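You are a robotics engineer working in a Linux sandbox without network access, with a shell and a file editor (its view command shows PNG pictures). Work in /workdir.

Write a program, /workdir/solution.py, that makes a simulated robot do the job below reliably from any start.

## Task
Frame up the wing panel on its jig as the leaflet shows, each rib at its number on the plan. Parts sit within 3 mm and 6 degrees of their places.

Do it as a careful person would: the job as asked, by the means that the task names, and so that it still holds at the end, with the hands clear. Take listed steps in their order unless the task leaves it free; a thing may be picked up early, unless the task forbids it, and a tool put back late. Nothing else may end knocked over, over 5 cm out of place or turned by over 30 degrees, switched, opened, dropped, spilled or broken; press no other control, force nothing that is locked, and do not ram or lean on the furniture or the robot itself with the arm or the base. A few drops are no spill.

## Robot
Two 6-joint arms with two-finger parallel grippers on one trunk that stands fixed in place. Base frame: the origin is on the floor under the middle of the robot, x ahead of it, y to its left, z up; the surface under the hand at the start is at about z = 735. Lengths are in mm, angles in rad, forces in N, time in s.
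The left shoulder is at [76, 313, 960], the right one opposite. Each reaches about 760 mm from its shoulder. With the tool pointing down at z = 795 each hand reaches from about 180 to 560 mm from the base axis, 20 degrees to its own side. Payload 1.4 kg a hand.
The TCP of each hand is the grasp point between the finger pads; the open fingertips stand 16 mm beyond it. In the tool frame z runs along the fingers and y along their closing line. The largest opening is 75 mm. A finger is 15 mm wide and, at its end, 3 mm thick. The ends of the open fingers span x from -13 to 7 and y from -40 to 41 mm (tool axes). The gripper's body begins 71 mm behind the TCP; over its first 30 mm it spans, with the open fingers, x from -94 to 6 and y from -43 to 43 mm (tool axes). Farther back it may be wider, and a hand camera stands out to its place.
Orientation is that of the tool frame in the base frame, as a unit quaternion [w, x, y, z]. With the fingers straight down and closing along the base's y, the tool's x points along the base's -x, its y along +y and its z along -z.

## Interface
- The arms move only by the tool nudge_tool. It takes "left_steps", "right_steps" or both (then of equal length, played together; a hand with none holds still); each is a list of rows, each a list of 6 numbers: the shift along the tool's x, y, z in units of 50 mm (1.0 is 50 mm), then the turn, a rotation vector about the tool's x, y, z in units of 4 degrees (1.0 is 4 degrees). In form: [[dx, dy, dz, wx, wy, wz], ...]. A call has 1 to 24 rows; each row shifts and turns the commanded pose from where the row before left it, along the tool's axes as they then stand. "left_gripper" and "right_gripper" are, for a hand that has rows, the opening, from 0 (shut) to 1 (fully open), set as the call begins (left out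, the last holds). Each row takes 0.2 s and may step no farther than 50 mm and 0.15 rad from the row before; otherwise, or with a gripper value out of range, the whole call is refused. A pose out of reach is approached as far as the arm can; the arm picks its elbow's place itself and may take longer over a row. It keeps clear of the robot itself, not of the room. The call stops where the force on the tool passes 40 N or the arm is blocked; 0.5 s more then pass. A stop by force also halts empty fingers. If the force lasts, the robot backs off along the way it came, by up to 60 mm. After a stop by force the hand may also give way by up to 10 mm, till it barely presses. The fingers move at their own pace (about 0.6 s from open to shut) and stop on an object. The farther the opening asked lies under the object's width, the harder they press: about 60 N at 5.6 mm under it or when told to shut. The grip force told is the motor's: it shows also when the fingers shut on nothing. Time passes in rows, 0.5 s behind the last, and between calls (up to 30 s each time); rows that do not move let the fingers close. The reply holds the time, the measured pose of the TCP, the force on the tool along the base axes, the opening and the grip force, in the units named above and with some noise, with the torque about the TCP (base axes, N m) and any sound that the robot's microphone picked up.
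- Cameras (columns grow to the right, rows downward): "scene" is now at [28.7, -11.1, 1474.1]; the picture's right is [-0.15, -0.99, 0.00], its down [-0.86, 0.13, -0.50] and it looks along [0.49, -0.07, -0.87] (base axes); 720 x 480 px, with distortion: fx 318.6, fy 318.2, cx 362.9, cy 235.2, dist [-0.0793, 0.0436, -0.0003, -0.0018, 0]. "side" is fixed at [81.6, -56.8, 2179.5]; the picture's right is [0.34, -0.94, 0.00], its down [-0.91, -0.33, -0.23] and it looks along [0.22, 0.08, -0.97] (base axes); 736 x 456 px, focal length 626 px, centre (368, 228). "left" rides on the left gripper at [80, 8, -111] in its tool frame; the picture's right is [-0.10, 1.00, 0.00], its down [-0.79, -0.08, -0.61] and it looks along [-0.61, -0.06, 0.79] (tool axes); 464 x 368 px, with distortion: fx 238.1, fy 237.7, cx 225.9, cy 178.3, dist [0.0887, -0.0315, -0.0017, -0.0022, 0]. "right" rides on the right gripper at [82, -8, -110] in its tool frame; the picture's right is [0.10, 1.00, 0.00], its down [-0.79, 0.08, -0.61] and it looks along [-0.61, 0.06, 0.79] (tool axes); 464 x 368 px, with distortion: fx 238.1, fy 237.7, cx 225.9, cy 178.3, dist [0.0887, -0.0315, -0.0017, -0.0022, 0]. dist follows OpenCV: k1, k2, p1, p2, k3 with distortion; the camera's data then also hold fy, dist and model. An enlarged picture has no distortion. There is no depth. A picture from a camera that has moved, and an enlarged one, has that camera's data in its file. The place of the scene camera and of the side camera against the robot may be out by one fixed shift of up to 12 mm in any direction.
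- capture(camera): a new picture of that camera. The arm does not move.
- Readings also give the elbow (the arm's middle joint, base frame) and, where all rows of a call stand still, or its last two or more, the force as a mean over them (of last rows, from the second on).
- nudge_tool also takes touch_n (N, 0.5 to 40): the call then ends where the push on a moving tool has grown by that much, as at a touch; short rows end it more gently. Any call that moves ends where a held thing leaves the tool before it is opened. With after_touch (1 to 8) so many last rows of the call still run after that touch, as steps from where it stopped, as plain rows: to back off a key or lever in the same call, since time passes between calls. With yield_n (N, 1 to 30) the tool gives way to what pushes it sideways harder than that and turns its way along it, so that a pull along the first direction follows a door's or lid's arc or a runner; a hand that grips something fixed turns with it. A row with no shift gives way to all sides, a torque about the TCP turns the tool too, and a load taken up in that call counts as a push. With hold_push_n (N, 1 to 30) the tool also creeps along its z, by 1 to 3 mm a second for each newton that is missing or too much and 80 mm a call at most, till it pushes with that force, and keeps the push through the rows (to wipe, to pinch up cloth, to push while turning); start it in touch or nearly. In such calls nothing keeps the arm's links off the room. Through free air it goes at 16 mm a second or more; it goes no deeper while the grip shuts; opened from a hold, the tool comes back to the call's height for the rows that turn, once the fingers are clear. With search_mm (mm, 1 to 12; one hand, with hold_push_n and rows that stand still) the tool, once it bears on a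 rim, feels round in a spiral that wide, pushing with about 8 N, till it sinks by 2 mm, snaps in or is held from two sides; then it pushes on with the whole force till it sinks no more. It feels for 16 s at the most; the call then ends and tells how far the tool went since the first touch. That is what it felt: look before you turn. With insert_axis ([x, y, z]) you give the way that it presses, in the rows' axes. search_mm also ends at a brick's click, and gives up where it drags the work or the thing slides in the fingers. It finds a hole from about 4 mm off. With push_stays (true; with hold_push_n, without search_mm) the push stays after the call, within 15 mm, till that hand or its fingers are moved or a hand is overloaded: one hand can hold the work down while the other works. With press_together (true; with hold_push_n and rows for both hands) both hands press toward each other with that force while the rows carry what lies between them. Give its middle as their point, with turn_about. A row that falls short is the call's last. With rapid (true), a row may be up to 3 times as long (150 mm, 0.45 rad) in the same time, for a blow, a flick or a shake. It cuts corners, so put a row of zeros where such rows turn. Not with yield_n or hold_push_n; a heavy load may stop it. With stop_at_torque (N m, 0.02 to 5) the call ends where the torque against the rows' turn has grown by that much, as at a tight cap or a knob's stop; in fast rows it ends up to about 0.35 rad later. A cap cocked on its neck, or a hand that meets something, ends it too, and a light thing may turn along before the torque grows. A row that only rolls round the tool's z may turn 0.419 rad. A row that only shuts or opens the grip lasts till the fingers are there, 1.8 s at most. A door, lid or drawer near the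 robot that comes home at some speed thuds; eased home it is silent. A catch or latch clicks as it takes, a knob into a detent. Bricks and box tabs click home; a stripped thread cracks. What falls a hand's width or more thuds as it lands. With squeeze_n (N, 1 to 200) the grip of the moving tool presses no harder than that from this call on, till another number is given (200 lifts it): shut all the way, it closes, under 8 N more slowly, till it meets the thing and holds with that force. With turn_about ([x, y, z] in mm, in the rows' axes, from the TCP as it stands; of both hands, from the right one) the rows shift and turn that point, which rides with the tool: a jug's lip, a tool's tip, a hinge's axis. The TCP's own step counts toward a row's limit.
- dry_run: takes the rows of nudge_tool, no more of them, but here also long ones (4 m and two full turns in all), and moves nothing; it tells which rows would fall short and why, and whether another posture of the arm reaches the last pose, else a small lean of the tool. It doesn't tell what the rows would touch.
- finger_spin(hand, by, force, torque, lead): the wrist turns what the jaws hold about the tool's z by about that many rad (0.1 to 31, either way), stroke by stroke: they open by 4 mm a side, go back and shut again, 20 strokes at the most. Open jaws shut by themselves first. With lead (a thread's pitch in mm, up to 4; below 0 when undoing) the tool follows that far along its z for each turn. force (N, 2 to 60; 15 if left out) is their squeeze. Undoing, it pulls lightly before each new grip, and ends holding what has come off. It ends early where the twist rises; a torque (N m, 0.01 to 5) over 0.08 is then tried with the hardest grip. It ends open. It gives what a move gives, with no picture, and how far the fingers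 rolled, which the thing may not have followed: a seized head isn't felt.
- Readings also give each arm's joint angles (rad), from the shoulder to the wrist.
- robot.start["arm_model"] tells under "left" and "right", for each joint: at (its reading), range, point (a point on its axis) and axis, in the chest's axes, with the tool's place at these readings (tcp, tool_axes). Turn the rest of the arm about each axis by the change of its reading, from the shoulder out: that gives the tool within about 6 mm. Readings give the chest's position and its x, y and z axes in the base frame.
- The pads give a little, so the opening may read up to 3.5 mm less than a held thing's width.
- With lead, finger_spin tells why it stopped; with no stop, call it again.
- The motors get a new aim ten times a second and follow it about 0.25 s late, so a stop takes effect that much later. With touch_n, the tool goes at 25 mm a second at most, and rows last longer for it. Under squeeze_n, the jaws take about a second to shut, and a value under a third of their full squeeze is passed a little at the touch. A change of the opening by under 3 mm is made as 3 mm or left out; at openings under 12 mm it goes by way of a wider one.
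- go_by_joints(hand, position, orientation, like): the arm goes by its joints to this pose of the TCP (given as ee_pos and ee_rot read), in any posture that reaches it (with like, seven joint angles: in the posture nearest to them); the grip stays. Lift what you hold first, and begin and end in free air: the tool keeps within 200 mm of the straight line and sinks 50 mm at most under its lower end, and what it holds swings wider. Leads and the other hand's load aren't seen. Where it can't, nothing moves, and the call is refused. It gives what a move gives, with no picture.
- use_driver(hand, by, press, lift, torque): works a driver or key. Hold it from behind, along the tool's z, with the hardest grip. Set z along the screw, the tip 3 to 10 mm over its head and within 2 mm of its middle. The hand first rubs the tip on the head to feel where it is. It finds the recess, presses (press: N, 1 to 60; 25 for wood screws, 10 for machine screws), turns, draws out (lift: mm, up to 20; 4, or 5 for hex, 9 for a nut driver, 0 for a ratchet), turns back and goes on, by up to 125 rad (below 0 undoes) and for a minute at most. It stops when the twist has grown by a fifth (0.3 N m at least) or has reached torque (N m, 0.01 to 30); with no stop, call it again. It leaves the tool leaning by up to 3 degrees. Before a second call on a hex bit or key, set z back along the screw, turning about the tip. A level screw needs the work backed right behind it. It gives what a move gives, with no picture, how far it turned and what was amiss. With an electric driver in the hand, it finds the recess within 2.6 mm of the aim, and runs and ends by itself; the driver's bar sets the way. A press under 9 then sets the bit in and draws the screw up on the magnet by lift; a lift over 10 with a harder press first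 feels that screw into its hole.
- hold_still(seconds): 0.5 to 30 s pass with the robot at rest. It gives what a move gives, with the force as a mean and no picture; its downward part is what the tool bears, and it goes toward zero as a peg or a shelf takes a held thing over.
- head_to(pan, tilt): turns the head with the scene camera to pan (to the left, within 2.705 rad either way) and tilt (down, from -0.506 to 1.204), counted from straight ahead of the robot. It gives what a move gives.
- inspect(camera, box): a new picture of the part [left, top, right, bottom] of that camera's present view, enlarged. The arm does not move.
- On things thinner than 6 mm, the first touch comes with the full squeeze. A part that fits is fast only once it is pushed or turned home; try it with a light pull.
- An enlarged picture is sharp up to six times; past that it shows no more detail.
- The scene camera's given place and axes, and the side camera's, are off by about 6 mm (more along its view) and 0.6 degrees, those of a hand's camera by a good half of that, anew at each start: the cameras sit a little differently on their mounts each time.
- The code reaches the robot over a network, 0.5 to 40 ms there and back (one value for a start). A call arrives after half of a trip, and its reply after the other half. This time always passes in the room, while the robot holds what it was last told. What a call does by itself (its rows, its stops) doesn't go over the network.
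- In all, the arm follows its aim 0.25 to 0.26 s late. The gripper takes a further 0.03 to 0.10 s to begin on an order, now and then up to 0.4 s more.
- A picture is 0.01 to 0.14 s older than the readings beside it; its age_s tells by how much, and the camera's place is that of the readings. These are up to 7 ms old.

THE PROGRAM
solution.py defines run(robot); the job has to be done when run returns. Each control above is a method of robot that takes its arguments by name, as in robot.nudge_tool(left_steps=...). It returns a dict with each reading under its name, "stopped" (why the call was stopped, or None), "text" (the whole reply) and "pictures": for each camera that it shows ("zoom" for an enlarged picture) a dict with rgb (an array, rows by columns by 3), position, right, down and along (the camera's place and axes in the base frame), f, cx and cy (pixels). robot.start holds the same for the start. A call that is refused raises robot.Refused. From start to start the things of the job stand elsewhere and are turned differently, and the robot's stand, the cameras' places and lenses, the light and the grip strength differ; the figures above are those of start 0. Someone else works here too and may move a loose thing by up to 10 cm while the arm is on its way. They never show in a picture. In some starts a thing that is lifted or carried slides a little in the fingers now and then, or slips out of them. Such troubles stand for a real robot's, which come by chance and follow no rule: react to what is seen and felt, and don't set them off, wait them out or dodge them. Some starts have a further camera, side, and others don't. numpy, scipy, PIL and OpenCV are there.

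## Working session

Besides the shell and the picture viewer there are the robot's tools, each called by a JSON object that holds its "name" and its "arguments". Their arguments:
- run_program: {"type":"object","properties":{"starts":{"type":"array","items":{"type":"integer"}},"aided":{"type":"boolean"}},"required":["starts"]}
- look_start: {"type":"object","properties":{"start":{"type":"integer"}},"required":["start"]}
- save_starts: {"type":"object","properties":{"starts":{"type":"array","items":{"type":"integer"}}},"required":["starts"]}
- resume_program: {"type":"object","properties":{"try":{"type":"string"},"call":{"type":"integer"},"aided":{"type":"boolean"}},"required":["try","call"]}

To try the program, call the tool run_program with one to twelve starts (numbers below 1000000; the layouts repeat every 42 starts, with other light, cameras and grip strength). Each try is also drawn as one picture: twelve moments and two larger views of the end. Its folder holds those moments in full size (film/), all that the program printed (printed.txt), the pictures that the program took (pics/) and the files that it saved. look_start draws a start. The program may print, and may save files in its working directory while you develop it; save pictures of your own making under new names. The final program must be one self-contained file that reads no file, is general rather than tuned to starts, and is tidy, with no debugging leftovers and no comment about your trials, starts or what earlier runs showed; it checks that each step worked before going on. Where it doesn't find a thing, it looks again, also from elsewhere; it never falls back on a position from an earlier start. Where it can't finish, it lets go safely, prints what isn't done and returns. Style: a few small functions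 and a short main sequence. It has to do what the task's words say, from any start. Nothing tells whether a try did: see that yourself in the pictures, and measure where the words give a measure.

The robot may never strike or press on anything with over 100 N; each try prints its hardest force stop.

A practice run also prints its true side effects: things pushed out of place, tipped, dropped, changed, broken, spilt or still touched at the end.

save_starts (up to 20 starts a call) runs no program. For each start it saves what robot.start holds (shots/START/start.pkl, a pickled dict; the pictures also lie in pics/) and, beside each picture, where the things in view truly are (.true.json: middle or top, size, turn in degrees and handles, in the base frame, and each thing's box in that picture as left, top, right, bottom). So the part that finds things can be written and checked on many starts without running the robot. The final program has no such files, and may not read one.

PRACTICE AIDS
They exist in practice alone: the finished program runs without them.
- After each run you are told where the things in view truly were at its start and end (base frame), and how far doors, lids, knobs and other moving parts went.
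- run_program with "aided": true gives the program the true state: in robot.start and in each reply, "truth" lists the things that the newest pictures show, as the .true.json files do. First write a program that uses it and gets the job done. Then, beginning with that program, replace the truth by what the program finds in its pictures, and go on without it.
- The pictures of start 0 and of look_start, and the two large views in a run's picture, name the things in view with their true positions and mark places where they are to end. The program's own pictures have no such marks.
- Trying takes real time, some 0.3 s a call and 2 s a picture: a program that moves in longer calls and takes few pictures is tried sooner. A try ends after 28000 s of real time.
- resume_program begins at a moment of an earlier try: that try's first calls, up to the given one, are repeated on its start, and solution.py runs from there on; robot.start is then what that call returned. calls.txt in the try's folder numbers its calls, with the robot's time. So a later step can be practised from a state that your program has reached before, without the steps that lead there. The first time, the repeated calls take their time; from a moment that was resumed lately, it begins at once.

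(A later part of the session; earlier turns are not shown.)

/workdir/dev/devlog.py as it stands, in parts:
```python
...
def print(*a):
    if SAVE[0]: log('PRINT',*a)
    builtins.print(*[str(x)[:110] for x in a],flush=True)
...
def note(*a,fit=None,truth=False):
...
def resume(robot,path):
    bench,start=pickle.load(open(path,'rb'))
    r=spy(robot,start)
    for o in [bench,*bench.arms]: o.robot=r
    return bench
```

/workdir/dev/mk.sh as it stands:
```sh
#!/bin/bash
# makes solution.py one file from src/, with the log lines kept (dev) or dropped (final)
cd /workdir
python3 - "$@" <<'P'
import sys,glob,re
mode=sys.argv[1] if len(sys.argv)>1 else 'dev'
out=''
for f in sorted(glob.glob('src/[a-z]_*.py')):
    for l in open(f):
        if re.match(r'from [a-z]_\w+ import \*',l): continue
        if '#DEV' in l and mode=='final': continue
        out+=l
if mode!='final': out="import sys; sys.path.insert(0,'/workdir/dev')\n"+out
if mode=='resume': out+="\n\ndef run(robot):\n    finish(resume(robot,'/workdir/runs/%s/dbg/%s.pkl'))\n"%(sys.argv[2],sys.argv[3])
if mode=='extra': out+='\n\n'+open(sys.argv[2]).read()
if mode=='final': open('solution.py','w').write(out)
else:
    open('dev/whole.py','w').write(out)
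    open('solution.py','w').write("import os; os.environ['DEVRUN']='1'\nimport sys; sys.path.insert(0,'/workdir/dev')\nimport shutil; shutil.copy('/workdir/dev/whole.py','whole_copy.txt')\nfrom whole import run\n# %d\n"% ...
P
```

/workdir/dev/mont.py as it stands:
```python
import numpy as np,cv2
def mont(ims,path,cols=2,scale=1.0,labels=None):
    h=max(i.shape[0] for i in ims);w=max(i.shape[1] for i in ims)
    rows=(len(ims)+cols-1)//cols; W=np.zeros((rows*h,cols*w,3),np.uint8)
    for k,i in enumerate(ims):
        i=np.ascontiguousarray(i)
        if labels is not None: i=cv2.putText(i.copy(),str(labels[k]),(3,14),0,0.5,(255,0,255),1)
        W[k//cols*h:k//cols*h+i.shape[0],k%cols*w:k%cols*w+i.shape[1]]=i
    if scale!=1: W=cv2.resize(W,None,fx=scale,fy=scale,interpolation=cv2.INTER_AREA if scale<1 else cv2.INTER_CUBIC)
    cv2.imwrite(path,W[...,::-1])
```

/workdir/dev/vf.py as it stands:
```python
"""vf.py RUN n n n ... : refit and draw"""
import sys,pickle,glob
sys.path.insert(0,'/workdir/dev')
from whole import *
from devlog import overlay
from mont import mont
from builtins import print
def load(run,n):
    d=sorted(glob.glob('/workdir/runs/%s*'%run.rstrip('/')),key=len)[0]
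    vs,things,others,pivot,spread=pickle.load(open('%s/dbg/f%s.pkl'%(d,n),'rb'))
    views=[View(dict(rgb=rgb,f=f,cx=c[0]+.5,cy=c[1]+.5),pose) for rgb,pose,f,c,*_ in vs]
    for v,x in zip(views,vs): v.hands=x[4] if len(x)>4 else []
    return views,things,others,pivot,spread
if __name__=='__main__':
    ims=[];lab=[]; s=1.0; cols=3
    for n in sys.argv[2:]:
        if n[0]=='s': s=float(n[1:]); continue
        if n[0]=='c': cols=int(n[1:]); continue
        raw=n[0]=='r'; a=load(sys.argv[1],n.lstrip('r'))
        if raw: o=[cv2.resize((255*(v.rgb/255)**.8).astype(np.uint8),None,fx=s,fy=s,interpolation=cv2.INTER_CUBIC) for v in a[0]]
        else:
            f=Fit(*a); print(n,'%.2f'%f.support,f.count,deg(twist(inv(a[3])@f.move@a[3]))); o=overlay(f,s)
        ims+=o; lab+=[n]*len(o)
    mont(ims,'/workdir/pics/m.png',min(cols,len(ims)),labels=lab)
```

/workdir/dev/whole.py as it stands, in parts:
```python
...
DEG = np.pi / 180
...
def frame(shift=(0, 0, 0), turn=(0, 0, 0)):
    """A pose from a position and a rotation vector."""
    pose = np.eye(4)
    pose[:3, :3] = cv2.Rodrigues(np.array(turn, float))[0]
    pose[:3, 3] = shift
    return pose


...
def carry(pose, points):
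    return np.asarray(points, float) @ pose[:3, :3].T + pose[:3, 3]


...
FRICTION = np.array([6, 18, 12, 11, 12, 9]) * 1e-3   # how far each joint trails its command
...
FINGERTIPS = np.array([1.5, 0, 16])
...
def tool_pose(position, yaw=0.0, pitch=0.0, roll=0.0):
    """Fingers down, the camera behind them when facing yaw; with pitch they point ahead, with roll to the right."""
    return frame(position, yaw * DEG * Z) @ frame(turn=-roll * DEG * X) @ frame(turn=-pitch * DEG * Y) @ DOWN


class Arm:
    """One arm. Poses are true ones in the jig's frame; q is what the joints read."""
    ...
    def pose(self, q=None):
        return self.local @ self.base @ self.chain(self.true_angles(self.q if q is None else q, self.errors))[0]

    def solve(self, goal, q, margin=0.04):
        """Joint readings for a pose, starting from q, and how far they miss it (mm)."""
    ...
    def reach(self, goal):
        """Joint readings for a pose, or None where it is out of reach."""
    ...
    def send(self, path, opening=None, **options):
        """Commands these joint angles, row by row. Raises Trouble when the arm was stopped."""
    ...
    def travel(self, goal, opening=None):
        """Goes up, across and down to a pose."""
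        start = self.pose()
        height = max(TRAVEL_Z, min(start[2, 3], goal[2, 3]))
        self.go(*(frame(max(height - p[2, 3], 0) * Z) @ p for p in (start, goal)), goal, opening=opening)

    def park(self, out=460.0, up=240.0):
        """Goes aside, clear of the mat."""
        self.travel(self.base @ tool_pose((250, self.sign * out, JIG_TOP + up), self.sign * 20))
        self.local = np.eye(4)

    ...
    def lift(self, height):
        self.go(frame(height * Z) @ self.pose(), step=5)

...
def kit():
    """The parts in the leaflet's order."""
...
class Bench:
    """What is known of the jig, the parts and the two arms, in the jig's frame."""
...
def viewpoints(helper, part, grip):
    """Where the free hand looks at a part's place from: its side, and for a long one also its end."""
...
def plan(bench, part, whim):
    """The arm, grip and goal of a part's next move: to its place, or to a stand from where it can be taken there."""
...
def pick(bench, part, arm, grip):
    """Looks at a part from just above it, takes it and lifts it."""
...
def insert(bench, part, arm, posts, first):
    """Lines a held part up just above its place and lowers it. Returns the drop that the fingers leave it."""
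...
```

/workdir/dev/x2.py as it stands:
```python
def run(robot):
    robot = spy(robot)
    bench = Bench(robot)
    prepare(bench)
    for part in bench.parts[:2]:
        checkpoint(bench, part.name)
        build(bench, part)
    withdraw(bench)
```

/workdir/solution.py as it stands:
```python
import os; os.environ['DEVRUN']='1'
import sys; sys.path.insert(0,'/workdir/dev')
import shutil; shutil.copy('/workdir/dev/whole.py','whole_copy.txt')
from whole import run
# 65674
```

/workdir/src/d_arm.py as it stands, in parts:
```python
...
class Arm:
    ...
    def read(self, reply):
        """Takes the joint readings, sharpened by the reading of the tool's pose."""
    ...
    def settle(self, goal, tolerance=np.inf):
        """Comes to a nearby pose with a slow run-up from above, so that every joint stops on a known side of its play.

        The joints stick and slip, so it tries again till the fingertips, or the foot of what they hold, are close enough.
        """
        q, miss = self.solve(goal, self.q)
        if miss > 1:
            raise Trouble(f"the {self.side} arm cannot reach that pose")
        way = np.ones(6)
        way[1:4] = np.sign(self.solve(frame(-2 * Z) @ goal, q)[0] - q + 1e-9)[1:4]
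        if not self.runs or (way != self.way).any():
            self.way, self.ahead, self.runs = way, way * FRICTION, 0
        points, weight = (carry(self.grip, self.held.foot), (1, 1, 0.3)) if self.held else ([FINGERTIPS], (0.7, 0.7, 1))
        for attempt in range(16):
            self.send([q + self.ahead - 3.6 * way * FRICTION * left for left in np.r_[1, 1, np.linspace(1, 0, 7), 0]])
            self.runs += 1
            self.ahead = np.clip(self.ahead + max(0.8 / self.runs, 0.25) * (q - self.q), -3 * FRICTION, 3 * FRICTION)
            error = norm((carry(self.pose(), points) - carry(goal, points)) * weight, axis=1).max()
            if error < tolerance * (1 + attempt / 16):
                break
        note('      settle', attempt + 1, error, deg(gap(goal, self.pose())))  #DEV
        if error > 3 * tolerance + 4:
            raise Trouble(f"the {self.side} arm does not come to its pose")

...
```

```bash
cd /workdir; dev/mk.sh; cd dev; cat > t25.py <<'E'
from vf import *
import devlog, whole, time
old,start=pickle.load(open('../runs/024_start0/dbg/leading_edge.pkl','rb'))
class R: pass
r=R(); r.start=start
bench=Bench(r)
for a,b in zip(bench.arms,old.arms): a.mount=b.mount
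whole.note=lambda *a,**k:None
store=[p.pose for p in old.parts]; K=kit(); store[12]=store[12]@frame(turn=np.pi*Z)
for jx,jy in [(393,-70),(443,-20),(493,30)]:
    for a in bench.arms: a.base=frame((-jx,-jy,-763)); a.errors*=0; a.local=np.eye(4)
    bench.stands=lambda p:(frame((-135-5*(p.width>30),y,-16),yaw*DEG*Z)@frame(-p.middle*(1,1,0)) for y in ((-jy,50-jy,-50-jy,-250-jy,250-jy,-300-jy) if p.width<30 else (-285,-335,290)) for yaw in (90,-90))
    bench.parts=K=kit()
    for p,s in zip(K,store): p.pose=s
    for p in K:
        if p.name in ('leading edge','trailing edge','spar web','rib W1','rib W4','rib W9','top spar','tip block'):
            arm,grip,goal=plan(bench,p,0)
            g=p.pose@inv(grip); q=arm.reach(g); v=(arm.solve(frame(-2*Z)@g,q)[0]-q)/2
            way=np.ones(6); way[1:4]=np.sign(v+1e-9)[1:4]
            def dev(d): 
                m=carry(arm.pose(q-d),FINGERTIPS)-carry(g,FINGERTIPS); return np.r_[m@p.pose[:3,:3]].round(1)
            print(jx,jy,p.name[:9].ljust(9),arm.side[0],'v20',(v*20e3).round(0),'old',dev(1.6*way*FRICTION),'new',dev(way*np.maximum(1.6*FRICTION,20*v*way)),'new2',dev(way*np.maximum(0.8*FRICTION,20*v*way)))
        p.pose=p.place; p.done=True
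E
python3 t25.py; cd ..; cat runs/031*/log.txt runs/035*/log.txt | grep -E "^ *settle 16" | awk '{print $3}' | sort -n | tr '\n' ' '
```

```text
393 -70 leading e r v20 [ -0.  29.  24. -53.  -0.  -0.] old [-0.3  8.  21.8] new [ 2.   1.2 21.1] new2 [ 1.1  0.4 20.5]
393 -70 trailing  r v20 [ -0.  29.  24. -54.  -0.  -0.] old [-1.3  8.1 20.1] new [ 1.5  1.2 20.7] new2 [ 0.8  0.5 20.3]
393 -70 spar web  r v20 [ -0.  54.  15. -69.   0.  -0.] old [-7.9  5.9 12. ] new [-0.9  1.  20.4] new2 [ 0.5 -0.1 19.9]
393 -70 rib W1    r v20 [  0.  59.  20. -79.   0.   0.] old [ 1.5  8.4 11.4] new [-0.7 -1.4 19.5] new2 [-0.4 -1.  19.8]
393 -70 rib W4    l v20 [ -0.  41.  18. -59.  -0.  -0.] old [ 0.2  8.8 15.1] new [-0.5  0.3 19.8] new2 [-0.3 -0.3 19.8]
393 -70 rib W9    l v20 [  0.  34.  20. -54.   0.   0.] old [-1.4  7.4 18.1] new [-1.  -0.9 20.6] new2 [-0.5 -0.7 20.3]
393 -70 top spar  r v20 [ -0.  56.  18. -74.   0.  -0.] old [-8.2  5.  11.5] new [-0.1 -0.1 20. ] new2 [ 0.5 -0.3 20. ]
393 -70 tip block r v20 [ -0.  33.  20. -53.  -0.  -0.] old [-1.5 -8.  17.5] new [-1.   0.1 19.5] new2 [-0.5  0.2 19.8]
443 -20 leading e r v20 [ -0.  30.  21. -51.  -0.  -0.] old [ 0.6  8.  22.7] new [ 2.3  1.  21.1] new2 [ 1.2  0.3 20.5]
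443 -20 trailing  r v20 [ -0.  29.  24. -53.  -0.  -0.] old [ 0.6  8.3 21.1] new [ 1.8  1.1 21.2] new2 [ 0.9  0.4 20.6]
443 -20 spar web  l v20 [ -0.  44.  15. -59.  -0.  -0.] old [ 6.8  6.4 14.3] new [ 0.6  1.6 20.5] new2 [-0.5  0.2 19.9]
443 -20 rib W1    r v20 [ -0.  49.  19. -68.   0.  -0.] old [ 0.5  9.4 13. ] new [-0.2 -0.  19.6] new2 [-0.1 -0.3 19.8]
443 -20 rib W4    l v20 [ -0.  34.  21. -55.  -0.  -0.] old [-1.2  8.1 16.9] new [-0.9 -0.1 19.5] new2 [-0.5 -0.3 19.8]
443 -20 rib W9    l v20 [  0.  29.  24. -54.   0.  -0.] old [-2.6  6.4 19.8] new [-1.4 -1.  20.6] new2 [-0.7 -0.7 20.3]
443 -20 top spar  l v20 [ -0.  45.  17. -62.  -0.  -0.] old [ 7.1  5.5 13.9] new [ 0.   0.7 20.1] new2 [-0.5 -0.  19.9]
443 -20 tip block r v20 [ -0.  29.  24. -53.  -0.  -0.] old [-2.2 -8.  20.1] new [-1.7 -0.4 20.7] new2 [-0.8  0.  20.4]
493 30 leading e l v20 [ -0.  35.  12. -47.  -0.   0.] old [-0.4  8.1 22.9] new [-2.   3.  22.6] new2 [-1.4  0.4 20. ]
493 30 trailing  l v20 [ -0.  32.  17. -49.  -0.  -0.] old [-0.8  8.3 22.7] new [-2.2  1.6 21.9] new2 [-1.2  0.4 20.6]
493 30 spar web  l v20 [ -0.  44.  15. -59.  -0.  -0.] old [ 5.8  7.4 14.2] new [ 0.5  1.7 20.5] new2 [-0.5  0.1 19.8]
493 30 rib W1    r v20 [ -0.  42.  19. -61.  -0.  -0.] old [-0.2  8.9 14.6] new [ 0.3  0.1 19.6] new2 [ 0.2 -0.3 19.8]
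493 30 rib W4    l v20 [ -0.  30.  24. -54.  -0.   0.] old [-2.4  7.3 18.9] new [-1.4 -0.2 19.6] new2 [-0.7 -0.4 19.8]
493 30 rib W9    l v20 [  0.  30.  23. -52.   0.   0.] old [-3.2  6.  20.9] new [-1.9 -1.4 20. ] new2 [-0.9 -0.9 20. ]
493 30 top spar  l v20 [ -0.  46.  17. -63.  -0.  -0.] old [ 6.2  6.7 13.7] new [ 0.   0.6 20.1] new2 [-0.5 -0.1 19.9]
493 30 tip block r v20 [ -0.  36.  11. -47.  -0.  -0.] old [-2.9 -8.2 22.1] new [-2.7 -2.7 24. ] new2 [-1.3  0.  20.7]
0.29 0.35 1.20 1.87 1.95 3.77 3.90 4.61 5.08 
```

```bash
cd /workdir; cat > dev/x3.py <<'E'
def trial(self, goal, mode, n=7):
    q, miss = self.solve(goal, self.q)
    way, v = np.ones(6), (self.solve(frame(-2 * Z) @ goal, q)[0] - q)/2
    way[1:4] = np.sign(v + 1e-9)[1:4]
    ahead=way*FRICTION; out=[]
    for k in range(n):
        if mode=='old': rows=[q + ahead - 3.6 * way * FRICTION * left for left in np.r_[1, 1, np.linspace(1, 0, 7), 0]]
        else:
            h,m,cnt=mode
            run=way*np.maximum(m*FRICTION,h*v*way)
            rows=[q+ahead-run-2*way*FRICTION]*2+[q+ahead-run*left for left in np.r_[np.linspace(1,0,cnt),0]]
        self.send(rows)
        ahead = np.clip(ahead + max(0.8 / (k+1), 0.25) * (q - self.q), -3 * FRICTION, 3 * FRICTION)
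        out.append(norm(carry(self.pose(), FINGERTIPS) - carry(goal, FINGERTIPS)))
    return out
def run(robot):
    import devlog
    bench=resume(robot,'/workdir/runs/035_start29/dbg/trailing_edge.pkl')
    res={}
    for arm in bench.arms:
        arm.mate.park(400, 130); s=arm.sign
        for pos,yaw,pitch,roll in [((-20,s*100,40),0,5,0),((-60,s*20,40),-s*90,15,0),((60,s*100,40),-s*90,25,s*10),((-130,s*30,40),-s*90,5,0),((-20,s*345,40),0,5,0)]:
            goal=tool_pose(pos,yaw,pitch,roll)
            if arm.reach(goal) is None: continue
            arm.travel(goal)
            for mode in ('old',(16,1.6,6),(16,1.6,8),(16,1.0,7)):
                e=trial(arm,goal,mode); res.setdefault(mode,[]).append(e); note(arm.side,pos,mode,e)
    for m,e in res.items(): note('MEAN',m,np.mean(e,0),np.median(np.array(e)[:,2:]),(np.array(e)[:,2:]<0.7).mean())
E
dev/mk.sh extra dev/x3.py
```

```text
(no output)
```

{"name": "resume_program", "arguments": {"try": "035_start29", "call": 107, "aided": true}}

```text
start 29: the program ran to its end; ended at 860 s after 234 calls; force stops 0; side effects: none; picture: runs/037_start29/film.png
truly, at the start (base frame, mm): wing jig middle [493.0, 30.0, 761.0], turned -90.0 degrees; leading edge strip middle [680.0, 36.0, 767.0], turned -93.0 degrees; trailing edge strip middle [634.0, 36.0, 762.0], turned -84.0 degrees; slotted spar web middle [359.0, 40.0, 756.0], turned -90.0 degrees; numbered rib middle [461.0, -315.0, 759.0], turned -180.0 degrees; numbered rib middle [461.0, 382.0, 759.0], turned 180.0 degrees; numbered rib middle [573.0, -312.0, 758.0], turned 180.0 degrees; numbered rib middle [573.0, 384.0, 758.0], turned 180.0 degrees; numbered rib middle [405.0, -310.0, 758.0], turned -180.0 degrees; numbered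 rib middle [405.0, 387.0, 757.0], turned -180.0 degrees; numbered rib middle [517.0, -307.0, 757.0], turned 180.0 degrees; numbered rib middle [517.0, 389.0, 756.0], turned 180.0 degrees; numbered rib middle [629.0, 390.0, 756.0], turned 180.0 degrees; top spar middle [327.0, 30.0, 762.0], turned -90.0 degrees; wing tip block middle [636.0, -284.0, 753.0], turned -4.0 degrees; racing drone middle [458.0, 831.0, 963.0], turned -2.0 degrees
truly, at the end (base frame, mm): wing jig middle [493.0, 30.0, 761.0], turned -90.0 degrees; leading edge strip middle [413.0, 36.0, 771.0], turned -90.0 degrees; trailing edge strip middle [634.0, 36.0, 762.0], turned -84.0 degrees; slotted spar web middle [359.0, 40.0, 756.0], turned -90.0 degrees; numbered rib middle [461.0, -315.0, 759.0], turned -180.0 degrees; numbered rib middle [461.0, 382.0, 759.0], turned -180.0 degrees; numbered rib middle [573.0, -312.0, 758.0], turned -180.0 degrees; numbered rib middle [573.0, 384.0, 758.0], turned -180.0 degrees; numbered rib middle [405.0, -310.0, 758.0], turned -180.0 degrees; numbered rib middle [405.0, 387.0, 757.0], turned -180.0 degrees; numbered rib middle [517.0, -307.0, 757.0], turned -180.0 degrees; numbered rib middle [517.0, 389.0, 756.0], turned -180.0 degrees; numbered rib middle [629.0, 390.0, 756.0], turned -180.0 degrees; top spar middle [327.0, 30.0, 762.0], turned -90.0 degrees; wing tip block middle [636.0, -284.0, 753.0], turned -4.0 degrees; carbon arm middle [249.0, 734.0, 952.0], turned 3.0 degrees
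```

```bash
cd /workdir; cut -c1-200 runs/037_start29/log.txt
```

```text
left (-20, 100, 40) old [2.14 2.4  1.59 1.2  2.75 0.74 1.07] 
left (-20, 100, 40) (16, 1.6, 6) [3.5  2.22 3.33 2.15 1.61 1.7  3.16] 
left (-20, 100, 40) (16, 1.6, 8) [2.1  2.71 1.66 2.7  0.29 1.05 1.54] 
left (-20, 100, 40) (16, 1.0, 7) [3.38 1.57 1.55 4.78 3.1  0.51 1.84] 
left (-60, 20, 40) old [2.27 2.01 1.71 1.79 1.57 5.08 1.42] 
left (-60, 20, 40) (16, 1.6, 6) [2.07 0.91 3.17 1.81 0.88 2.18 0.93] 
left (-60, 20, 40) (16, 1.6, 8) [0.94 0.58 0.66 1.57 0.78 0.87 0.24] 
left (-60, 20, 40) (16, 1.0, 7) [1.75 2.37 1.6  1.9  1.05 3.2  2.37] 
left (-130, 30, 40) old [1.99 0.98 1.49 0.71 0.61 2.15 2.15] 
left (-130, 30, 40) (16, 1.6, 6) [2.49 0.64 1.36 1.06 1.53 1.1  1.  ] 
left (-130, 30, 40) (16, 1.6, 8) [1.27 1.53 1.01 2.02 3.01 2.08 1.52] 
left (-130, 30, 40) (16, 1.0, 7) [1.38 0.83 1.15 1.95 1.05 1.   1.58] 
left (-20, 345, 40) old [4.47 0.59 0.39 1.23 0.72 1.81 1.4 ] 
left (-20, 345, 40) (16, 1.6, 6) [5.74 1.09 2.29 0.51 1.14 1.37 0.91] 
left (-20, 345, 40) (16, 1.6, 8) [5.94 1.14 1.61 1.13 0.65 0.84 1.54] 
left (-20, 345, 40) (16, 1.0, 7) [3.41 2.63 2.19 1.94 1.77 1.99 1.58] 
right (-20, -100, 40) old [1.38 1.47 2.15 2.4  3.15 3.98 0.26] 
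right (-20, -100, 40) (16, 1.6, 6) [2.   3.02 1.25 1.47 1.68 2.78 1.46] 
right (-20, -100, 40) (16, 1.6, 8) [2.25 2.21 2.48 1.3  0.46 1.24 1.85] 
right (-20, -100, 40) (16, 1.0, 7) [1.33 1.49 0.83 5.99 2.07 1.81 0.83] 
right (-60, -20, 40) old [2.54 1.2  2.64 1.57 1.05 0.98 1.28] 
right (-60, -20, 40) (16, 1.6, 6) [1.83 1.15 2.55 1.79 0.66 1.61 3.07] 
right (-60, -20, 40) (16, 1.6, 8) [2.57 3.43 1.35 0.99 0.99 3.18 1.11] 
right (-60, -20, 40) (16, 1.0, 7) [2.07 0.96 1.9  2.2  1.47 0.8  1.39] 
right (-130, -30, 40) old [1.05 0.88 1.12 0.35 0.87 0.78 2.16] 
right (-130, -30, 40) (16, 1.6, 6) [3.69 0.76 3.15 2.17 1.79 0.54 1.13] 
right (-130, -30, 40) (16, 1.6, 8) [1.51 0.98 0.97 0.68 0.6  1.26 1.92] 
right (-130, -30, 40) (16, 1.0, 7) [1.63 0.82 0.66 1.06 1.21 1.54 1.98] 
right (-20, -345, 40) old [4.11 2.3  1.31 0.7  1.89 1.47 1.2 ] 
right (-20, -345, 40) (16, 1.6, 6) [3.97 1.37 3.01 0.99 3.43 0.33 1.46] 
right (-20, -345, 40) (16, 1.6, 8) [4.9  0.57 0.89 0.54 1.21 0.72 2.45] 
right (-20, -345, 40) (16, 1.0, 7) [3.57 2.4  1.43 0.36 1.06 0.73 1.88] 
MEAN old [2.49 1.48 1.55 1.24 1.58 2.12 1.37] 1.41 0.12 
MEAN (16, 1.6, 6) [3.16 1.39 2.51 1.49 1.59 1.45 1.64] 1.57 0.10 
MEAN (16, 1.6, 8) [2.68 1.64 1.33 1.37 1.   1.41 1.52] 1.17 0.20 
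MEAN (16, 1.0, 7) [2.32 1.63 1.41 2.52 1.6  1.45 1.68] 1.58 0.07 
```

```bash
cd /workdir; python3 - <<'E'
p='src/d_arm.py'; s=open(p).read()
old=s[s.index("        way = np.ones(6)\n        way[1:4]"):s.index("            self.runs += 1")]
new='''        descent, way = self.solve(frame(-2 * Z) @ goal, q)[0] - q, np.ones(6)
        way[1:4] = np.sign(descent + 1e-9)[1:4]
        if not self.runs or (way != self.way).any():
            self.way, self.ahead, self.runs = way, way * FRICTION, 0
        stroke = way * np.maximum(1.6 * FRICTION, 8 * way * descent)
        run_up = [stroke + 2 * way * FRICTION] * 2 + [stroke * left for left in np.r_[np.linspace(1, 0, 9), 0]]
        points, weight = (carry(self.grip, self.held.foot), (1, 1, 0.3)) if self.held else ([FINGERTIPS], (0.7, 0.7, 1))
        for attempt in range(16):
            self.send(q + self.ahead - run_up)
'''
s=s.replace(old,new).replace("if error > 3 * tolerance + 4:","if error > 2 * tolerance + 2.5:")
open(p,'w').write(s)
E
sed -n '/def settle/,/def lower/p' src/d_arm.py; dev/mk.sh extra dev/x2.py
```

```text
    def settle(self, goal, tolerance=np.inf):
        """Comes to a nearby pose with a slow run-up from above, so that every joint stops on a known side of its play.

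        The joints stick and slip, so it tries again till the fingertips, or the foot of what they hold, are close enough.
        """
        q, miss = self.solve(goal, self.q)
        if miss > 1:
            raise Trouble(f"the {self.side} arm cannot reach that pose")
        descent, way = self.solve(frame(-2 * Z) @ goal, q)[0] - q, np.ones(6)
        way[1:4] = np.sign(descent + 1e-9)[1:4]
        if not self.runs or (way != self.way).any():
            self.way, self.ahead, self.runs = way, way * FRICTION, 0
        stroke = way * np.maximum(1.6 * FRICTION, 8 * way * descent)
        run_up = [stroke + 2 * way * FRICTION] * 2 + [stroke * left for left in np.r_[np.linspace(1, 0, 9), 0]]
        points, weight = (carry(self.grip, self.held.foot), (1, 1, 0.3)) if self.held else ([FINGERTIPS], (0.7, 0.7, 1))
        for attempt in range(16):
            self.send(q + self.ahead - run_up)
            self.runs += 1
            self.ahead = np.clip(self.ahead + max(0.8 / self.runs, 0.25) * (q - self.q), -3 * FRICTION, 3 * FRICTION)
            error = norm((carry(self.pose(), points) - carry(goal, points)) * weight, axis=1).max()
            if error < tolerance * (1 + attempt / 16):
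                break
        note('      settle', attempt + 1, error, deg(gap(goal, self.pose())))  #DEV
        if error > 2 * tolerance + 2.5:
            raise Trouble(f"the {self.side} arm does not come to its pose")

    def lower(self, start, depth, **options):
```

{"name": "run_program", "arguments": {"starts": [29,35,30,18], "aided": true}}

```text
start 29: the program crashed; ended at 532 s after 216 calls; force stops 0; side effects: wp leading is still touched; picture: runs/038_start29/film.png
truly, at the start (base frame, mm): wing jig middle [493.0, 30.0, 761.0], turned -90.0 degrees; leading edge strip middle [680.0, 36.0, 767.0], turned -93.0 degrees; trailing edge strip middle [634.0, 36.0, 762.0], turned -84.0 degrees; slotted spar web middle [359.0, 40.0, 756.0], turned -90.0 degrees; numbered rib middle [461.0, -315.0, 759.0], turned -180.0 degrees; numbered rib middle [461.0, 382.0, 759.0], turned 180.0 degrees; numbered rib middle [573.0, -312.0, 758.0], turned 180.0 degrees; numbered rib middle [573.0, 384.0, 758.0], turned 180.0 degrees; numbered rib middle [405.0, -310.0, 758.0], turned -180.0 degrees; numbered rib middle [405.0, 387.0, 757.0], turned -180.0 degrees; numbered rib middle [517.0, -307.0, 757.0], turned 180.0 degrees; numbered rib middle [517.0, 389.0, 756.0], turned 180.0 degrees; numbered rib middle [629.0, 390.0, 756.0], turned 180.0 degrees; top spar middle [327.0, 30.0, 762.0], turned -90.0 degrees; wing tip block middle [636.0, -284.0, 753.0], turned -4.0 degrees; racing drone middle [458.0, 831.0, 963.0], turned -2.0 degrees
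truly, at the end (base frame, mm): wing jig middle [492.0, 35.0, 761.0], turned -90.0 degrees; leading edge strip middle [503.0, 57.0, 783.0], turned -89.0 degrees; trailing edge strip middle [634.0, 36.0, 762.0], turned -84.0 degrees; slotted spar web middle [359.0, 40.0, 756.0], turned -90.0 degrees; numbered rib middle [461.0, -315.0, 759.0], turned -180.0 degrees; numbered rib middle [461.0, 382.0, 759.0], turned -180.0 degrees; numbered rib middle [573.0, -312.0, 758.0], turned -180.0 degrees; numbered rib middle [573.0, 384.0, 758.0], turned -180.0 degrees; numbered rib middle [405.0, -310.0, 758.0], turned -180.0 degrees; numbered rib middle [405.0, 387.0, 757.0], turned -180.0 degrees; numbered rib middle [517.0, -307.0, 757.0], turned -180.0 degrees; numbered rib middle [517.0, 389.0, 756.0], turned -180.0 degrees; numbered rib middle [629.0, 390.0, 756.0], turned -180.0 degrees; top spar middle [327.0, 30.0, 762.0], turned -90.0 degrees; wing tip block middle [636.0, -284.0, 753.0], turned -4.0 degrees; green project board middle [505.0, 30.0, 747.0], turned -90.0 degrees
leading edge: the left arm does not come to its pose
leading edge: the left arm cannot reach that pose
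leading edge: the left arm cannot reach that pose
leading edge: the left arm cannot reach that pose
leading edge: the left arm cannot reach that pose
leading edge: the left arm cannot reach that pose
leading edge: the left arm cannot reach that pose
Traceback (most recent call last):
  File "/workdir/dev/whole.py", line 1364, in run
    build(bench, part)
    ~~~~~^^^^^^^^^^^^^
  File "/workdir/dev/whole.py", line 1309, in build
    raise Trouble(f"the {part.name} is not in its place")
whole.Trouble: the leading edge is not in its place

start 35: the program ran to its end; ended at 397 s after 170 calls; force stops 0; side effects: none; picture: runs/038_start35/film.png
truly, at the start (base frame, mm): wing jig middle [493.0, 30.0, 761.0], turned -90.0 degrees; leading edge strip middle [680.0, 36.0, 767.0], turned -93.0 degrees; trailing edge strip middle [634.0, 36.0, 762.0], turned -84.0 degrees; slotted spar web middle [359.0, 40.0, 756.0], turned -90.0 degrees; numbered rib middle [461.0, -315.0, 759.0], turned -180.0 degrees; numbered rib middle [461.0, 382.0, 759.0], turned 180.0 degrees; numbered rib middle [573.0, -312.0, 758.0], turned 180.0 degrees; numbered rib middle [573.0, 384.0, 758.0], turned 180.0 degrees; numbered rib middle [405.0, -310.0, 758.0], turned -180.0 degrees; numbered rib middle [405.0, 387.0, 757.0], turned -180.0 degrees; numbered rib middle [517.0, -307.0, 757.0], turned 180.0 degrees; numbered rib middle [517.0, 389.0, 756.0], turned 180.0 degrees; numbered rib middle [629.0, 390.0, 756.0], turned 180.0 degrees; top spar middle [327.0, 30.0, 762.0], turned -90.0 degrees; wing tip block middle [636.0, -284.0, 753.0], turned -4.0 degrees; racing drone middle [458.0, 831.0, 963.0], turned -2.0 degrees
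truly, at the end (base frame, mm): wing jig middle [493.0, 30.0, 761.0], turned -90.0 degrees; leading edge strip middle [413.0, 36.0, 771.0], turned -90.0 degrees; trailing edge strip middle [554.0, 36.0, 766.0], turned -90.0 degrees; slotted spar web middle [359.0, 40.0, 756.0], turned -90.0 degrees; numbered rib middle [461.0, -315.0, 759.0], turned -180.0 degrees; numbered rib middle [461.0, 382.0, 759.0], turned -180.0 degrees; numbered rib middle [573.0, -312.0, 758.0], turned -180.0 degrees; numbered rib middle [573.0, 384.0, 758.0], turned -180.0 degrees; numbered rib middle [405.0, -310.0, 758.0], turned -180.0 degrees; numbered rib middle [405.0, 387.0, 757.0], turned -180.0 degrees; numbered rib middle [517.0, -307.0, 757.0], turned -180.0 degrees; numbered rib middle [517.0, 389.0, 756.0], turned -180.0 degrees; numbered rib middle [629.0, 390.0, 756.0], turned -180.0 degrees; top spar middle [327.0, 30.0, 762.0], turned -90.0 degrees; wing tip block middle [636.0, -284.0, 753.0], turned -4.0 degrees; racing drone middle [458.0, 831.0, 963.0], turned -2.0 degrees

start 30: the program ran to its end; ended at 367 s after 155 calls; force stops 0; side effects: none; picture: runs/038_start30/film.png
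truly, at the start (base frame, mm): wing jig middle [493.0, -20.0, 761.0], turned -90.0 degrees; leading edge strip middle [680.0, -14.0, 767.0], turned -93.0 degrees; trailing edge strip middle [634.0, -14.0, 762.0], turned -84.0 degrees; slotted spar web middle [359.0, -10.0, 756.0], turned -90.0 degrees; numbered rib middle [461.0, -365.0, 759.0], turned -180.0 degrees; numbered rib middle [461.0, 332.0, 759.0], turned 180.0 degrees; numbered rib middle [573.0, -362.0, 758.0], turned 180.0 degrees; numbered rib middle [573.0, 334.0, 758.0], turned 180.0 degrees; numbered rib middle [405.0, -360.0, 758.0], turned -180.0 degrees; numbered rib middle [405.0, 337.0, 757.0], turned -180.0 degrees; numbered rib middle [517.0, -357.0, 757.0], turned 180.0 degrees; numbered rib middle [517.0, 339.0, 756.0], turned 180.0 degrees; numbered rib middle [629.0, 340.0, 756.0], turned 180.0 degrees; top spar middle [327.0, -20.0, 762.0], turned -90.0 degrees; wing tip block middle [636.0, -334.0, 753.0], turned -4.0 degrees; green project board middle [505.0, -20.0, 747.0], turned -90.0 degrees
truly, at the end (base frame, mm): wing jig middle [493.0, -20.0, 761.0], turned -90.0 degrees; leading edge strip middle [413.0, -14.0, 771.0], turned -90.0 degrees; trailing edge strip middle [553.0, -15.0, 766.0], turned -90.0 degrees; slotted spar web middle [359.0, -10.0, 756.0], turned -90.0 degrees; numbered rib middle [461.0, -365.0, 759.0], turned 180.0 degrees; numbered rib middle [461.0, 332.0, 759.0], turned 180.0 degrees; numbered rib middle [573.0, -362.0, 758.0], turned 180.0 degrees; numbered rib middle [573.0, 334.0, 758.0], turned 180.0 degrees; numbered rib middle [405.0, -360.0, 758.0], turned 180.0 degrees; numbered rib middle [405.0, 337.0, 757.0], turned 180.0 degrees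; numbered rib middle [517.0, -357.0, 757.0], turned 180.0 degrees; numbered rib middle [517.0, 339.0, 756.0], turned 180.0 degrees; numbered rib middle [629.0, 340.0, 756.0], turned 180.0 degrees; top spar middle [327.0, -20.0, 762.0], turned -90.0 degrees; wing tip block middle [636.0, -334.0, 753.0], turned -4.0 degrees; carbon arm middle [249.0, 684.0, 952.0], turned 3.0 degrees

start 18: the program ran to its end; ended at 378 s after 159 calls; force stops 0; side effects: none; picture: runs/038_start18/film.png
truly, at the start (base frame, mm): wing jig middle [493.0, -70.0, 761.0], turned -90.0 degrees; leading edge strip middle [680.0, -64.0, 767.0], turned -93.0 degrees; trailing edge strip middle [634.0, -64.0, 762.0], turned -84.0 degrees; slotted spar web middle [359.0, -60.0, 756.0], turned -90.0 degrees; numbered rib middle [461.0, -415.0, 759.0], turned -180.0 degrees; numbered rib middle [461.0, 282.0, 759.0], turned 180.0 degrees; numbered rib middle [573.0, -412.0, 758.0], turned 180.0 degrees; numbered rib middle [573.0, 284.0, 758.0], turned 180.0 degrees; numbered rib middle [405.0, -410.0, 758.0], turned -180.0 degrees; numbered rib middle [405.0, 287.0, 757.0], turned -180.0 degrees; numbered rib middle [517.0, -407.0, 757.0], turned 180.0 degrees; numbered rib middle [517.0, 289.0, 756.0], turned 180.0 degrees; numbered rib middle [629.0, 290.0, 756.0], turned 180.0 degrees; top spar middle [327.0, -70.0, 762.0], turned -90.0 degrees; wing tip block middle [636.0, -384.0, 753.0], turned -4.0 degrees; green project board middle [505.0, -70.0, 747.0], turned -90.0 degrees
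truly, at the end (base frame, mm): wing jig middle [493.0, -70.0, 761.0], turned -90.0 degrees; leading edge strip middle [413.0, -64.0, 771.0], turned -90.0 degrees; trailing edge strip middle [553.0, -64.0, 766.0], turned -90.0 degrees; slotted spar web middle [359.0, -60.0, 756.0], turned -90.0 degrees; numbered rib middle [461.0, -415.0, 759.0], turned 180.0 degrees; numbered rib middle [461.0, 282.0, 759.0], turned 180.0 degrees; numbered rib middle [573.0, -412.0, 758.0], turned 180.0 degrees; numbered rib middle [573.0, 284.0, 758.0], turned 180.0 degrees; numbered rib middle [405.0, -410.0, 758.0], turned 180.0 degrees; numbered rib middle [405.0, 287.0, 757.0], turned 180.0 degrees; numbered rib middle [517.0, -407.0, 757.0], turned 180.0 degrees; numbered rib middle [517.0, 289.0, 756.0], turned 180.0 degrees; numbered rib middle [629.0, 290.0, 756.0], turned 180.0 degrees; top spar middle [327.0, -70.0, 762.0], turned -90.0 degrees; wing tip block middle [636.0, -384.0, 753.0], turned -4.0 degrees; carbon arm middle [249.0, 634.0, 952.0], turned 3.0 degrees
```

```bash
cd /workdir; for s in 29 35 30 18; do echo "== $s"; sed -n '/== checkpoint leading/,$p' runs/038_start$s/log.txt | grep -E "^plan|closed|PLACED|PRINT|RETRY|down off|STOPPED|SOUND|TRUTH" | cut -c1-150 | head -16;  grep -E "^ *settle" runs/038_start$s/log.txt | awk '{printf "%s ",$2}'; echo; done
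```

```text
== 29
plan leading edge 145.94 left [-95.4   -6.87  13.63  26.57 -24.53  -5.89] [-80.     5.8    0.     0.     0.   -87.19] 
  closed 8.10 50.70 [ 0.34 -1.68 -1.12 -0.37  0.15 -0.08] 
  down off 2.04 8.19 rest 4.09 
  RETRY the leading edge has not gone in 
  RETRY the left arm does not come to its pose 
  RETRY the left arm does not come to its pose 
  RETRY the left arm does not come to its pose 
  RETRY the left arm does not come to its pose 
PRINT leading edge: the left arm does not come to its pose
        TRUTH wing jig [492.  35. 761. -90.   0.] change [-1.  5.  0.  0.  0.]
PRINT leading edge: the left arm cannot reach that pose
PRINT leading edge: the left arm cannot reach that pose
PRINT leading edge: the left arm cannot reach that pose
PRINT leading edge: the left arm cannot reach that pose
PRINT leading edge: the left arm cannot reach that pose
PRINT leading edge: the left arm cannot reach that pose
1 1 1 1 1 1 1 1 1 1 1 1 1 3 1 2 16 1 16 16 16 16 16 
== 35
plan leading edge 145.39 left [-95.4   -6.87  13.63  26.57 -24.53  -5.89] [-80.     5.8    0.     0.     0.   -87.19] 
  closed 8.00 56.20 [ 0.12 -1.18 -0.52 -0.45  0.03 -0.22] 
  down off 0.22 1.02 rest 3.46 
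PLACED leading edge True 0.40 0.46 
plan trailing edge 317.46 left [-97.46  -3.68   7.79  14.58 -32.81  -4.32] [ -6.5   32.5    6.6    1.54   1.54 -90.  ] 
  closed 20.60 8.50 [ 1.37 -0.64 -0.87  0.13 -0.12 -0.33] 
plan trailing edge 67.78 right [ 95.4   -0.    13.13  38.96  -0.   175.75] [ 60.81   5.3    0.    -0.    -0.   -96.04] 
  closed 20.60 55.10 [ 0.01 -0.98 -0.96 -0.01  0.09  0.32] 
  down off 2.83 5.91 rest 2.81 
  RETRY the trailing edge has not gone in 
  down off 0.49 0.87 rest 2.79 
PLACED trailing edge True 0.35 0.69 
1 1 1 1 1 1 1 1 1 1 1 1 1 1 1 1 1 15 1 2 2 2 1 1 5 1 3 1 1 
== 30
plan leading edge 150.50 right [  97.46   -6.46   12.82  -47.72   38.68 -161.1 ] [-80.     5.8    0.     0.     0.   -87.19] 
  closed 8.00 51.50 [ 0.71 -1.31 -1.27 -0.42 -0.1  -0.04] 
  down off 1.12 1.54 rest 4.72 
PLACED leading edge True 0.39 1.24 
plan trailing edge 307.91 right [  97.46   -3.68    7.79  -49.53   22.01 -167.2 ] [ -6.5   32.5    6.6    1.54   1.54 -90.  ] 
  closed 20.50 11.70 [ 0.08 -0.98 -1.39 -0.21  0.11  0.29] 
plan trailing edge 52.88 right [ 92.69  -0.    13.84  23.5   -0.   178.47] [ 60.81   5.3    0.    -0.    -0.   -96.04] 
  closed 20.80 51.80 [ 0.74 -1.19 -0.47 -0.07 -0.08  0.17] 
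  down off 1.46 2.29 rest 3.26 
PLACED trailing edge True 0.91 0.78 
1 1 1 1 1 1 1 1 1 1 1 1 1 1 1 3 2 6 1 1 4 1 1 1 4 3 6 
== 18
plan leading edge 129.91 right [   7.46   -6.46   12.82  -47.72   38.68 -161.1 ] [-80.     5.8    0.     0.     0.   -87.19] 
  closed 7.90 55.20 [ 0.82 -0.79 -0.13 -0.35  0.1   0.14] 
  down off 0.47 1.51 rest 3.61 
PLACED leading edge True 0.32 0.71 
plan trailing edge 254.67 right [  97.46   -2.96    8.74  -49.91   17.71 -168.48] [ -6.5   32.5    6.6    1.54   1.54 -90.  ] 
  closed 20.90 10.10 [ 0.11 -4.31  0.32 -0.46  0.19  0.4 ] 
plan trailing edge 34.35 right [ 89.9    0.    14.07   7.85  -0.   179.84] [ 60.81   5.3    0.    -0.    -0.   -96.04] 
  closed 20.90 55.50 [ 0.86 -0.64 -0.33 -0.09  0.05 -0.19] 
  down off 0.89 2.41 rest 1.45 
PLACED trailing edge True 0.98 1.09 
1 1 1 1 1 1 1 1 1 1 1 1 1 3 4 1 5 1 1 4 2 1 1 2 4 12 
```

```bash
cd /workdir; sed -n '/== checkpoint leading/,$p' runs/038_start29/log.txt | cut -c1-180 | head -60
```

```text
== checkpoint leading edge calls 58 robot time 130.4 real 226 cpu 33
plan leading edge 145.94 left [-95.4   -6.87  13.63  26.57 -24.53  -5.89] [-80.     5.8    0.     0.     0.   -87.19] 
      settle 1 3.23 [-3.03  0.33 -2.24  0.15  0.6   0.11] 
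   register 0.78 599 [-1.64  0.67 -0.37 -0.22 -0.1  -0.  ] [f16]
  locate 0.83 120 [ 0.39  0.39  0.02  0.07 -0.02  0.24] doubt [1.78 0.17 0.29 0.2  0.09 0.07] [f17]
      settle 3 2.99 [ 0.11 -0.29  2.95  0.1  -0.31 -0.02] 
      settle 1 0.45 [-0.51  0.35 -0.06 -0.07  0.11 -0.37] 
  closed 8.10 50.70 [ 0.34 -1.68 -1.12 -0.37  0.15 -0.08] 
      settle 2 1.46 [-0.48 -0.65  0.69 -0.42  0.09 -0.08] 
   register 0.79 264 [-0.2   1.1  -0.28  0.11  0.05  0.06] [f18]
   register 0.77 880 [ 1.32  1.45 -0.74 -0.03 -0.26 -0.05] [f19]
   register 0.87 715 [-0.06 -0.32  0.2   0.07  0.17 -0.12] [f20]
  sight leading edge 0.76 198 moved [-0.63  0.1   3.    0.87  0.24 -0.35] doubt [0.1  0.04 0.26 0.39 0.06 0.01] [f21]
  at [-1.06 -0.21 31.59 -0.04 -0.85 -0.4 ] true [-83.   6.  38. -90.   1.]
      settle 16 2.58 [-0.06  2.27 -0.53  0.32  0.14 -0.16] 
      lower [-0.36  1.33  7.78  0.61 -0.43  0.16] [0.6 0.7 8.6] 
   register 0.75 218 [-0.18  0.07 -0.34  0.    0.12  0.08] [f22]
   register 0.79 717 [ 0.57 -0.29 -0.4   0.11  0.02 -0.02] [f23]
   register 0.79 635 [ 0.02  1.26  0.56 -0.06  0.04 -0.26] [f24]
  sight leading edge 0.77 215 moved [-0.16 -0.17 -0.69  0.36  0.48 -0.18] doubt [0.09 0.04 0.22 0.31 0.06 0.01] [f25]
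  at [-0.13  2.    8.65  1.11 -0.9   0.06] true [-81.   7.  15. -90.   2.]
  down off 2.04 8.19 rest 4.09 
  RETRY the leading edge has not gone in 
      settle 1 2.09 [-0.84  1.86 -0.62 -0.17 -0.28 -0.05] 
   register 0.69 230 [ 0.07 -0.51  0.29 -0.05 -0.02 -0.05] [f26]
   register 0.79 716 [-0.1  -0.27  0.08 -0.04 -0.04  0.07] [f27]
   register 0.80 743 [-1.39 -0.18  0.27  0.14 -0.13  0.05] [f28]
  sight leading edge 0.78 215 moved [-0.04  0.12  0.85 -0.24  0.73  0.24] doubt [0.09 0.03 0.2  0.28 0.05 0.01] [f29]
  at [-0.37  1.9  17.82  0.5   0.05  0.19] true [-82.   8.  25. -90.   1.]
      settle 16 5.57 [-1.38  0.42  1.43  0.48  0.41 -0.81] 
  RETRY the left arm does not come to its pose 
      settle 16 9.17 [-2.7   1.07 -1.04  0.1   0.04 -1.28] 
  RETRY the left arm does not come to its pose 
      settle 16 6.98 [ 0.22  3.5  -0.23 -0.12 -0.45 -1.29] 
   register 0.77 263 [ 0.25  0.38 -0.35  0.01 -0.04 -0.15] [f30]
   register 0.81 746 [ 0.32 -0.3  -0.07  0.02  0.17 -0.14] [f31]
   register 0.79 745 [ 0.14  1.28  0.61 -0.07 -0.09 -0.12] [f32]
  sight leading edge 0.74 235 moved [ 0.45 -0.02 -0.25 -0.63 -0.06 -0.09] doubt [0.1  0.04 0.21 0.36 0.05 0.01] [f33]
  at [-1.92  3.08 19.2  -0.19  0.33 -1.36] true [-83.   9.  27. -91.   0.]
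      settle 16 11.06 [-2.69  2.99  0.15  0.74  0.67 -1.54] 
  RETRY the left arm does not come to its pose 
      settle 16 14.66 [-3.93  7.93 -1.64  0.41  0.78 -1.63] 
  RETRY the left arm does not come to its pose 
PRINT leading edge: the left arm does not come to its pose
        TRUTH wing jig [492.  35. 761. -90.   0.] change [-1.  5.  0.  0.  0.]
   register 0.81 997 [ 2.53  7.62  7.09 -0.67 -0.31  1.06] [f34]
PRINT leading edge: the left arm cannot reach that pose
   register 0.79 1013 [-1.08 -0.48  0.53  0.01 -0.05 -0.34] [f35]
PRINT leading edge: the left arm cannot reach that pose
   register 0.79 1043 [ 0.21  0.42 -0.73  0.02  0.12  0.  ] [f36]
PRINT leading edge: the left arm cannot reach that pose
   register 0.79 1087 [ 0.04 -0.02  0.03  0.02  0.03 -0.01] [f37]
PRINT leading edge: the left arm cannot reach that pose
   register 0.79 1089 [-0.08  0.04 -0.27 -0.03  0.03 -0.04] [f38]
PRINT leading edge: the left arm cannot reach that pose
   register 0.79 1119 [ 0.16  0.3  -0.22 -0.02  0.08  0.09] [f39]
PRINT leading edge: the left arm cannot reach that pose
```

View /workdir/runs/038_start29/film.png

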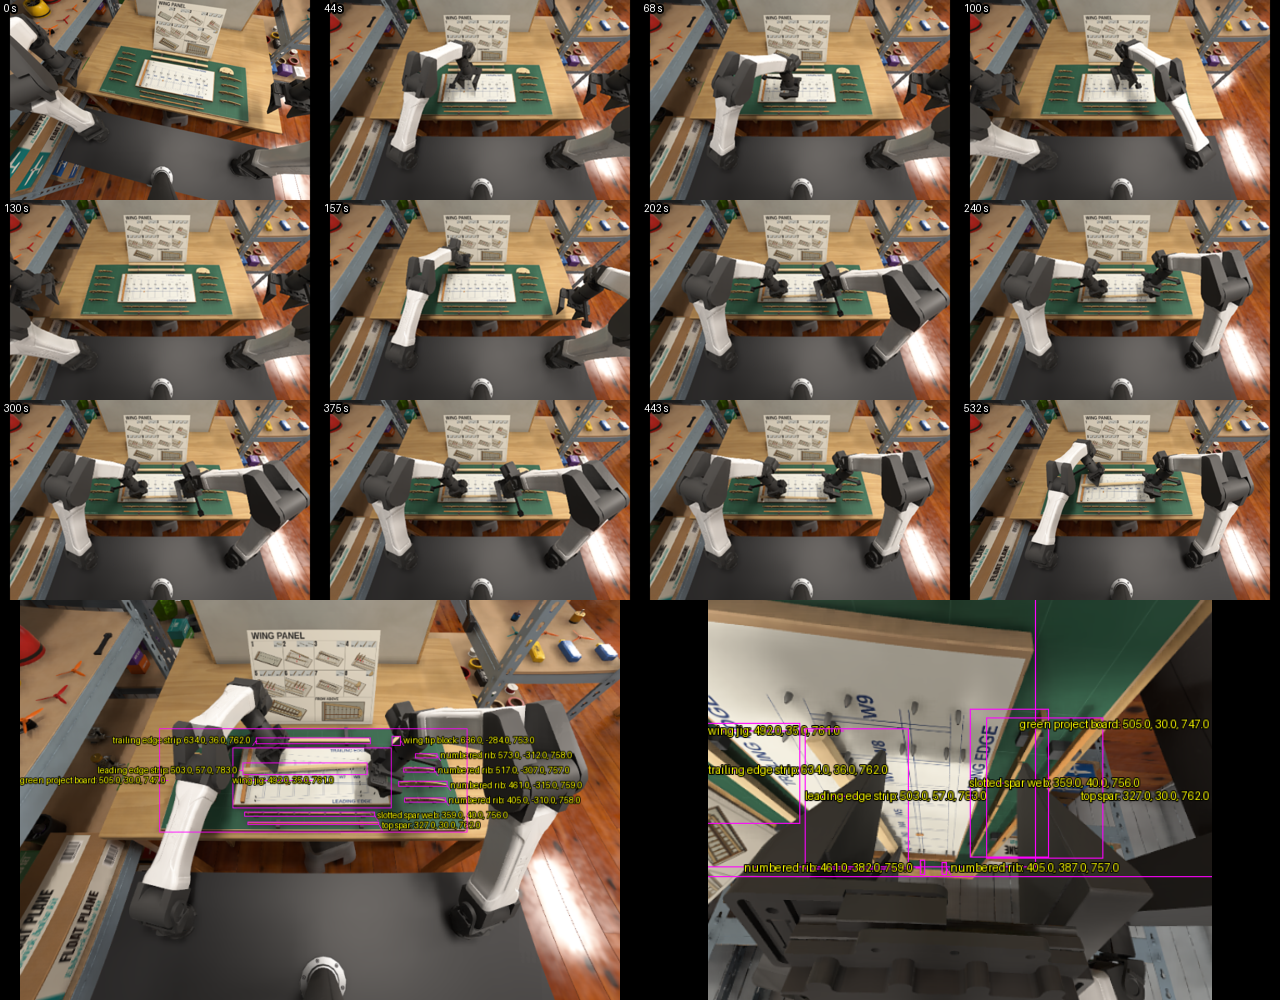

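```bash
cd /workdir; cat > dev/x3.py <<'E'
def run(robot):
    import devlog
    bench=resume(robot,'/workdir/runs/038_start29/dbg/leading_edge.pkl')
    part=bench.parts[0]
    arm, grip, goal = plan(bench, part, 0)
    arm.mate.park(400, 130)
    arm.local = np.eye(4)
    pick(bench, part, arm, grip)
    send=Arm.send
    def s2(self,path,*a,**k):
        send(self,path,*a,**k)
        if self is arm: note('      q',self.q.round(3).tolist(),'aim-q',(self.aim-self.q)*1000,'ahead',self.ahead*1000,self.reply['left_contact_force'],[l[:100] for l in self.reply['text'].split('\n') if ':' not in l[:24]][:2])
    Arm.send=s2
    posts = viewpoints(arm.mate, part, arm.grip)
    for k in range(2):
        with suppress(Trouble): insert(bench, part, arm, posts, k==0); break
        arm.lift(part.entry+3)
    note(arm.reply['text'])
E
dev/mk.sh extra dev/x3.py
```

```text
(no output)
```

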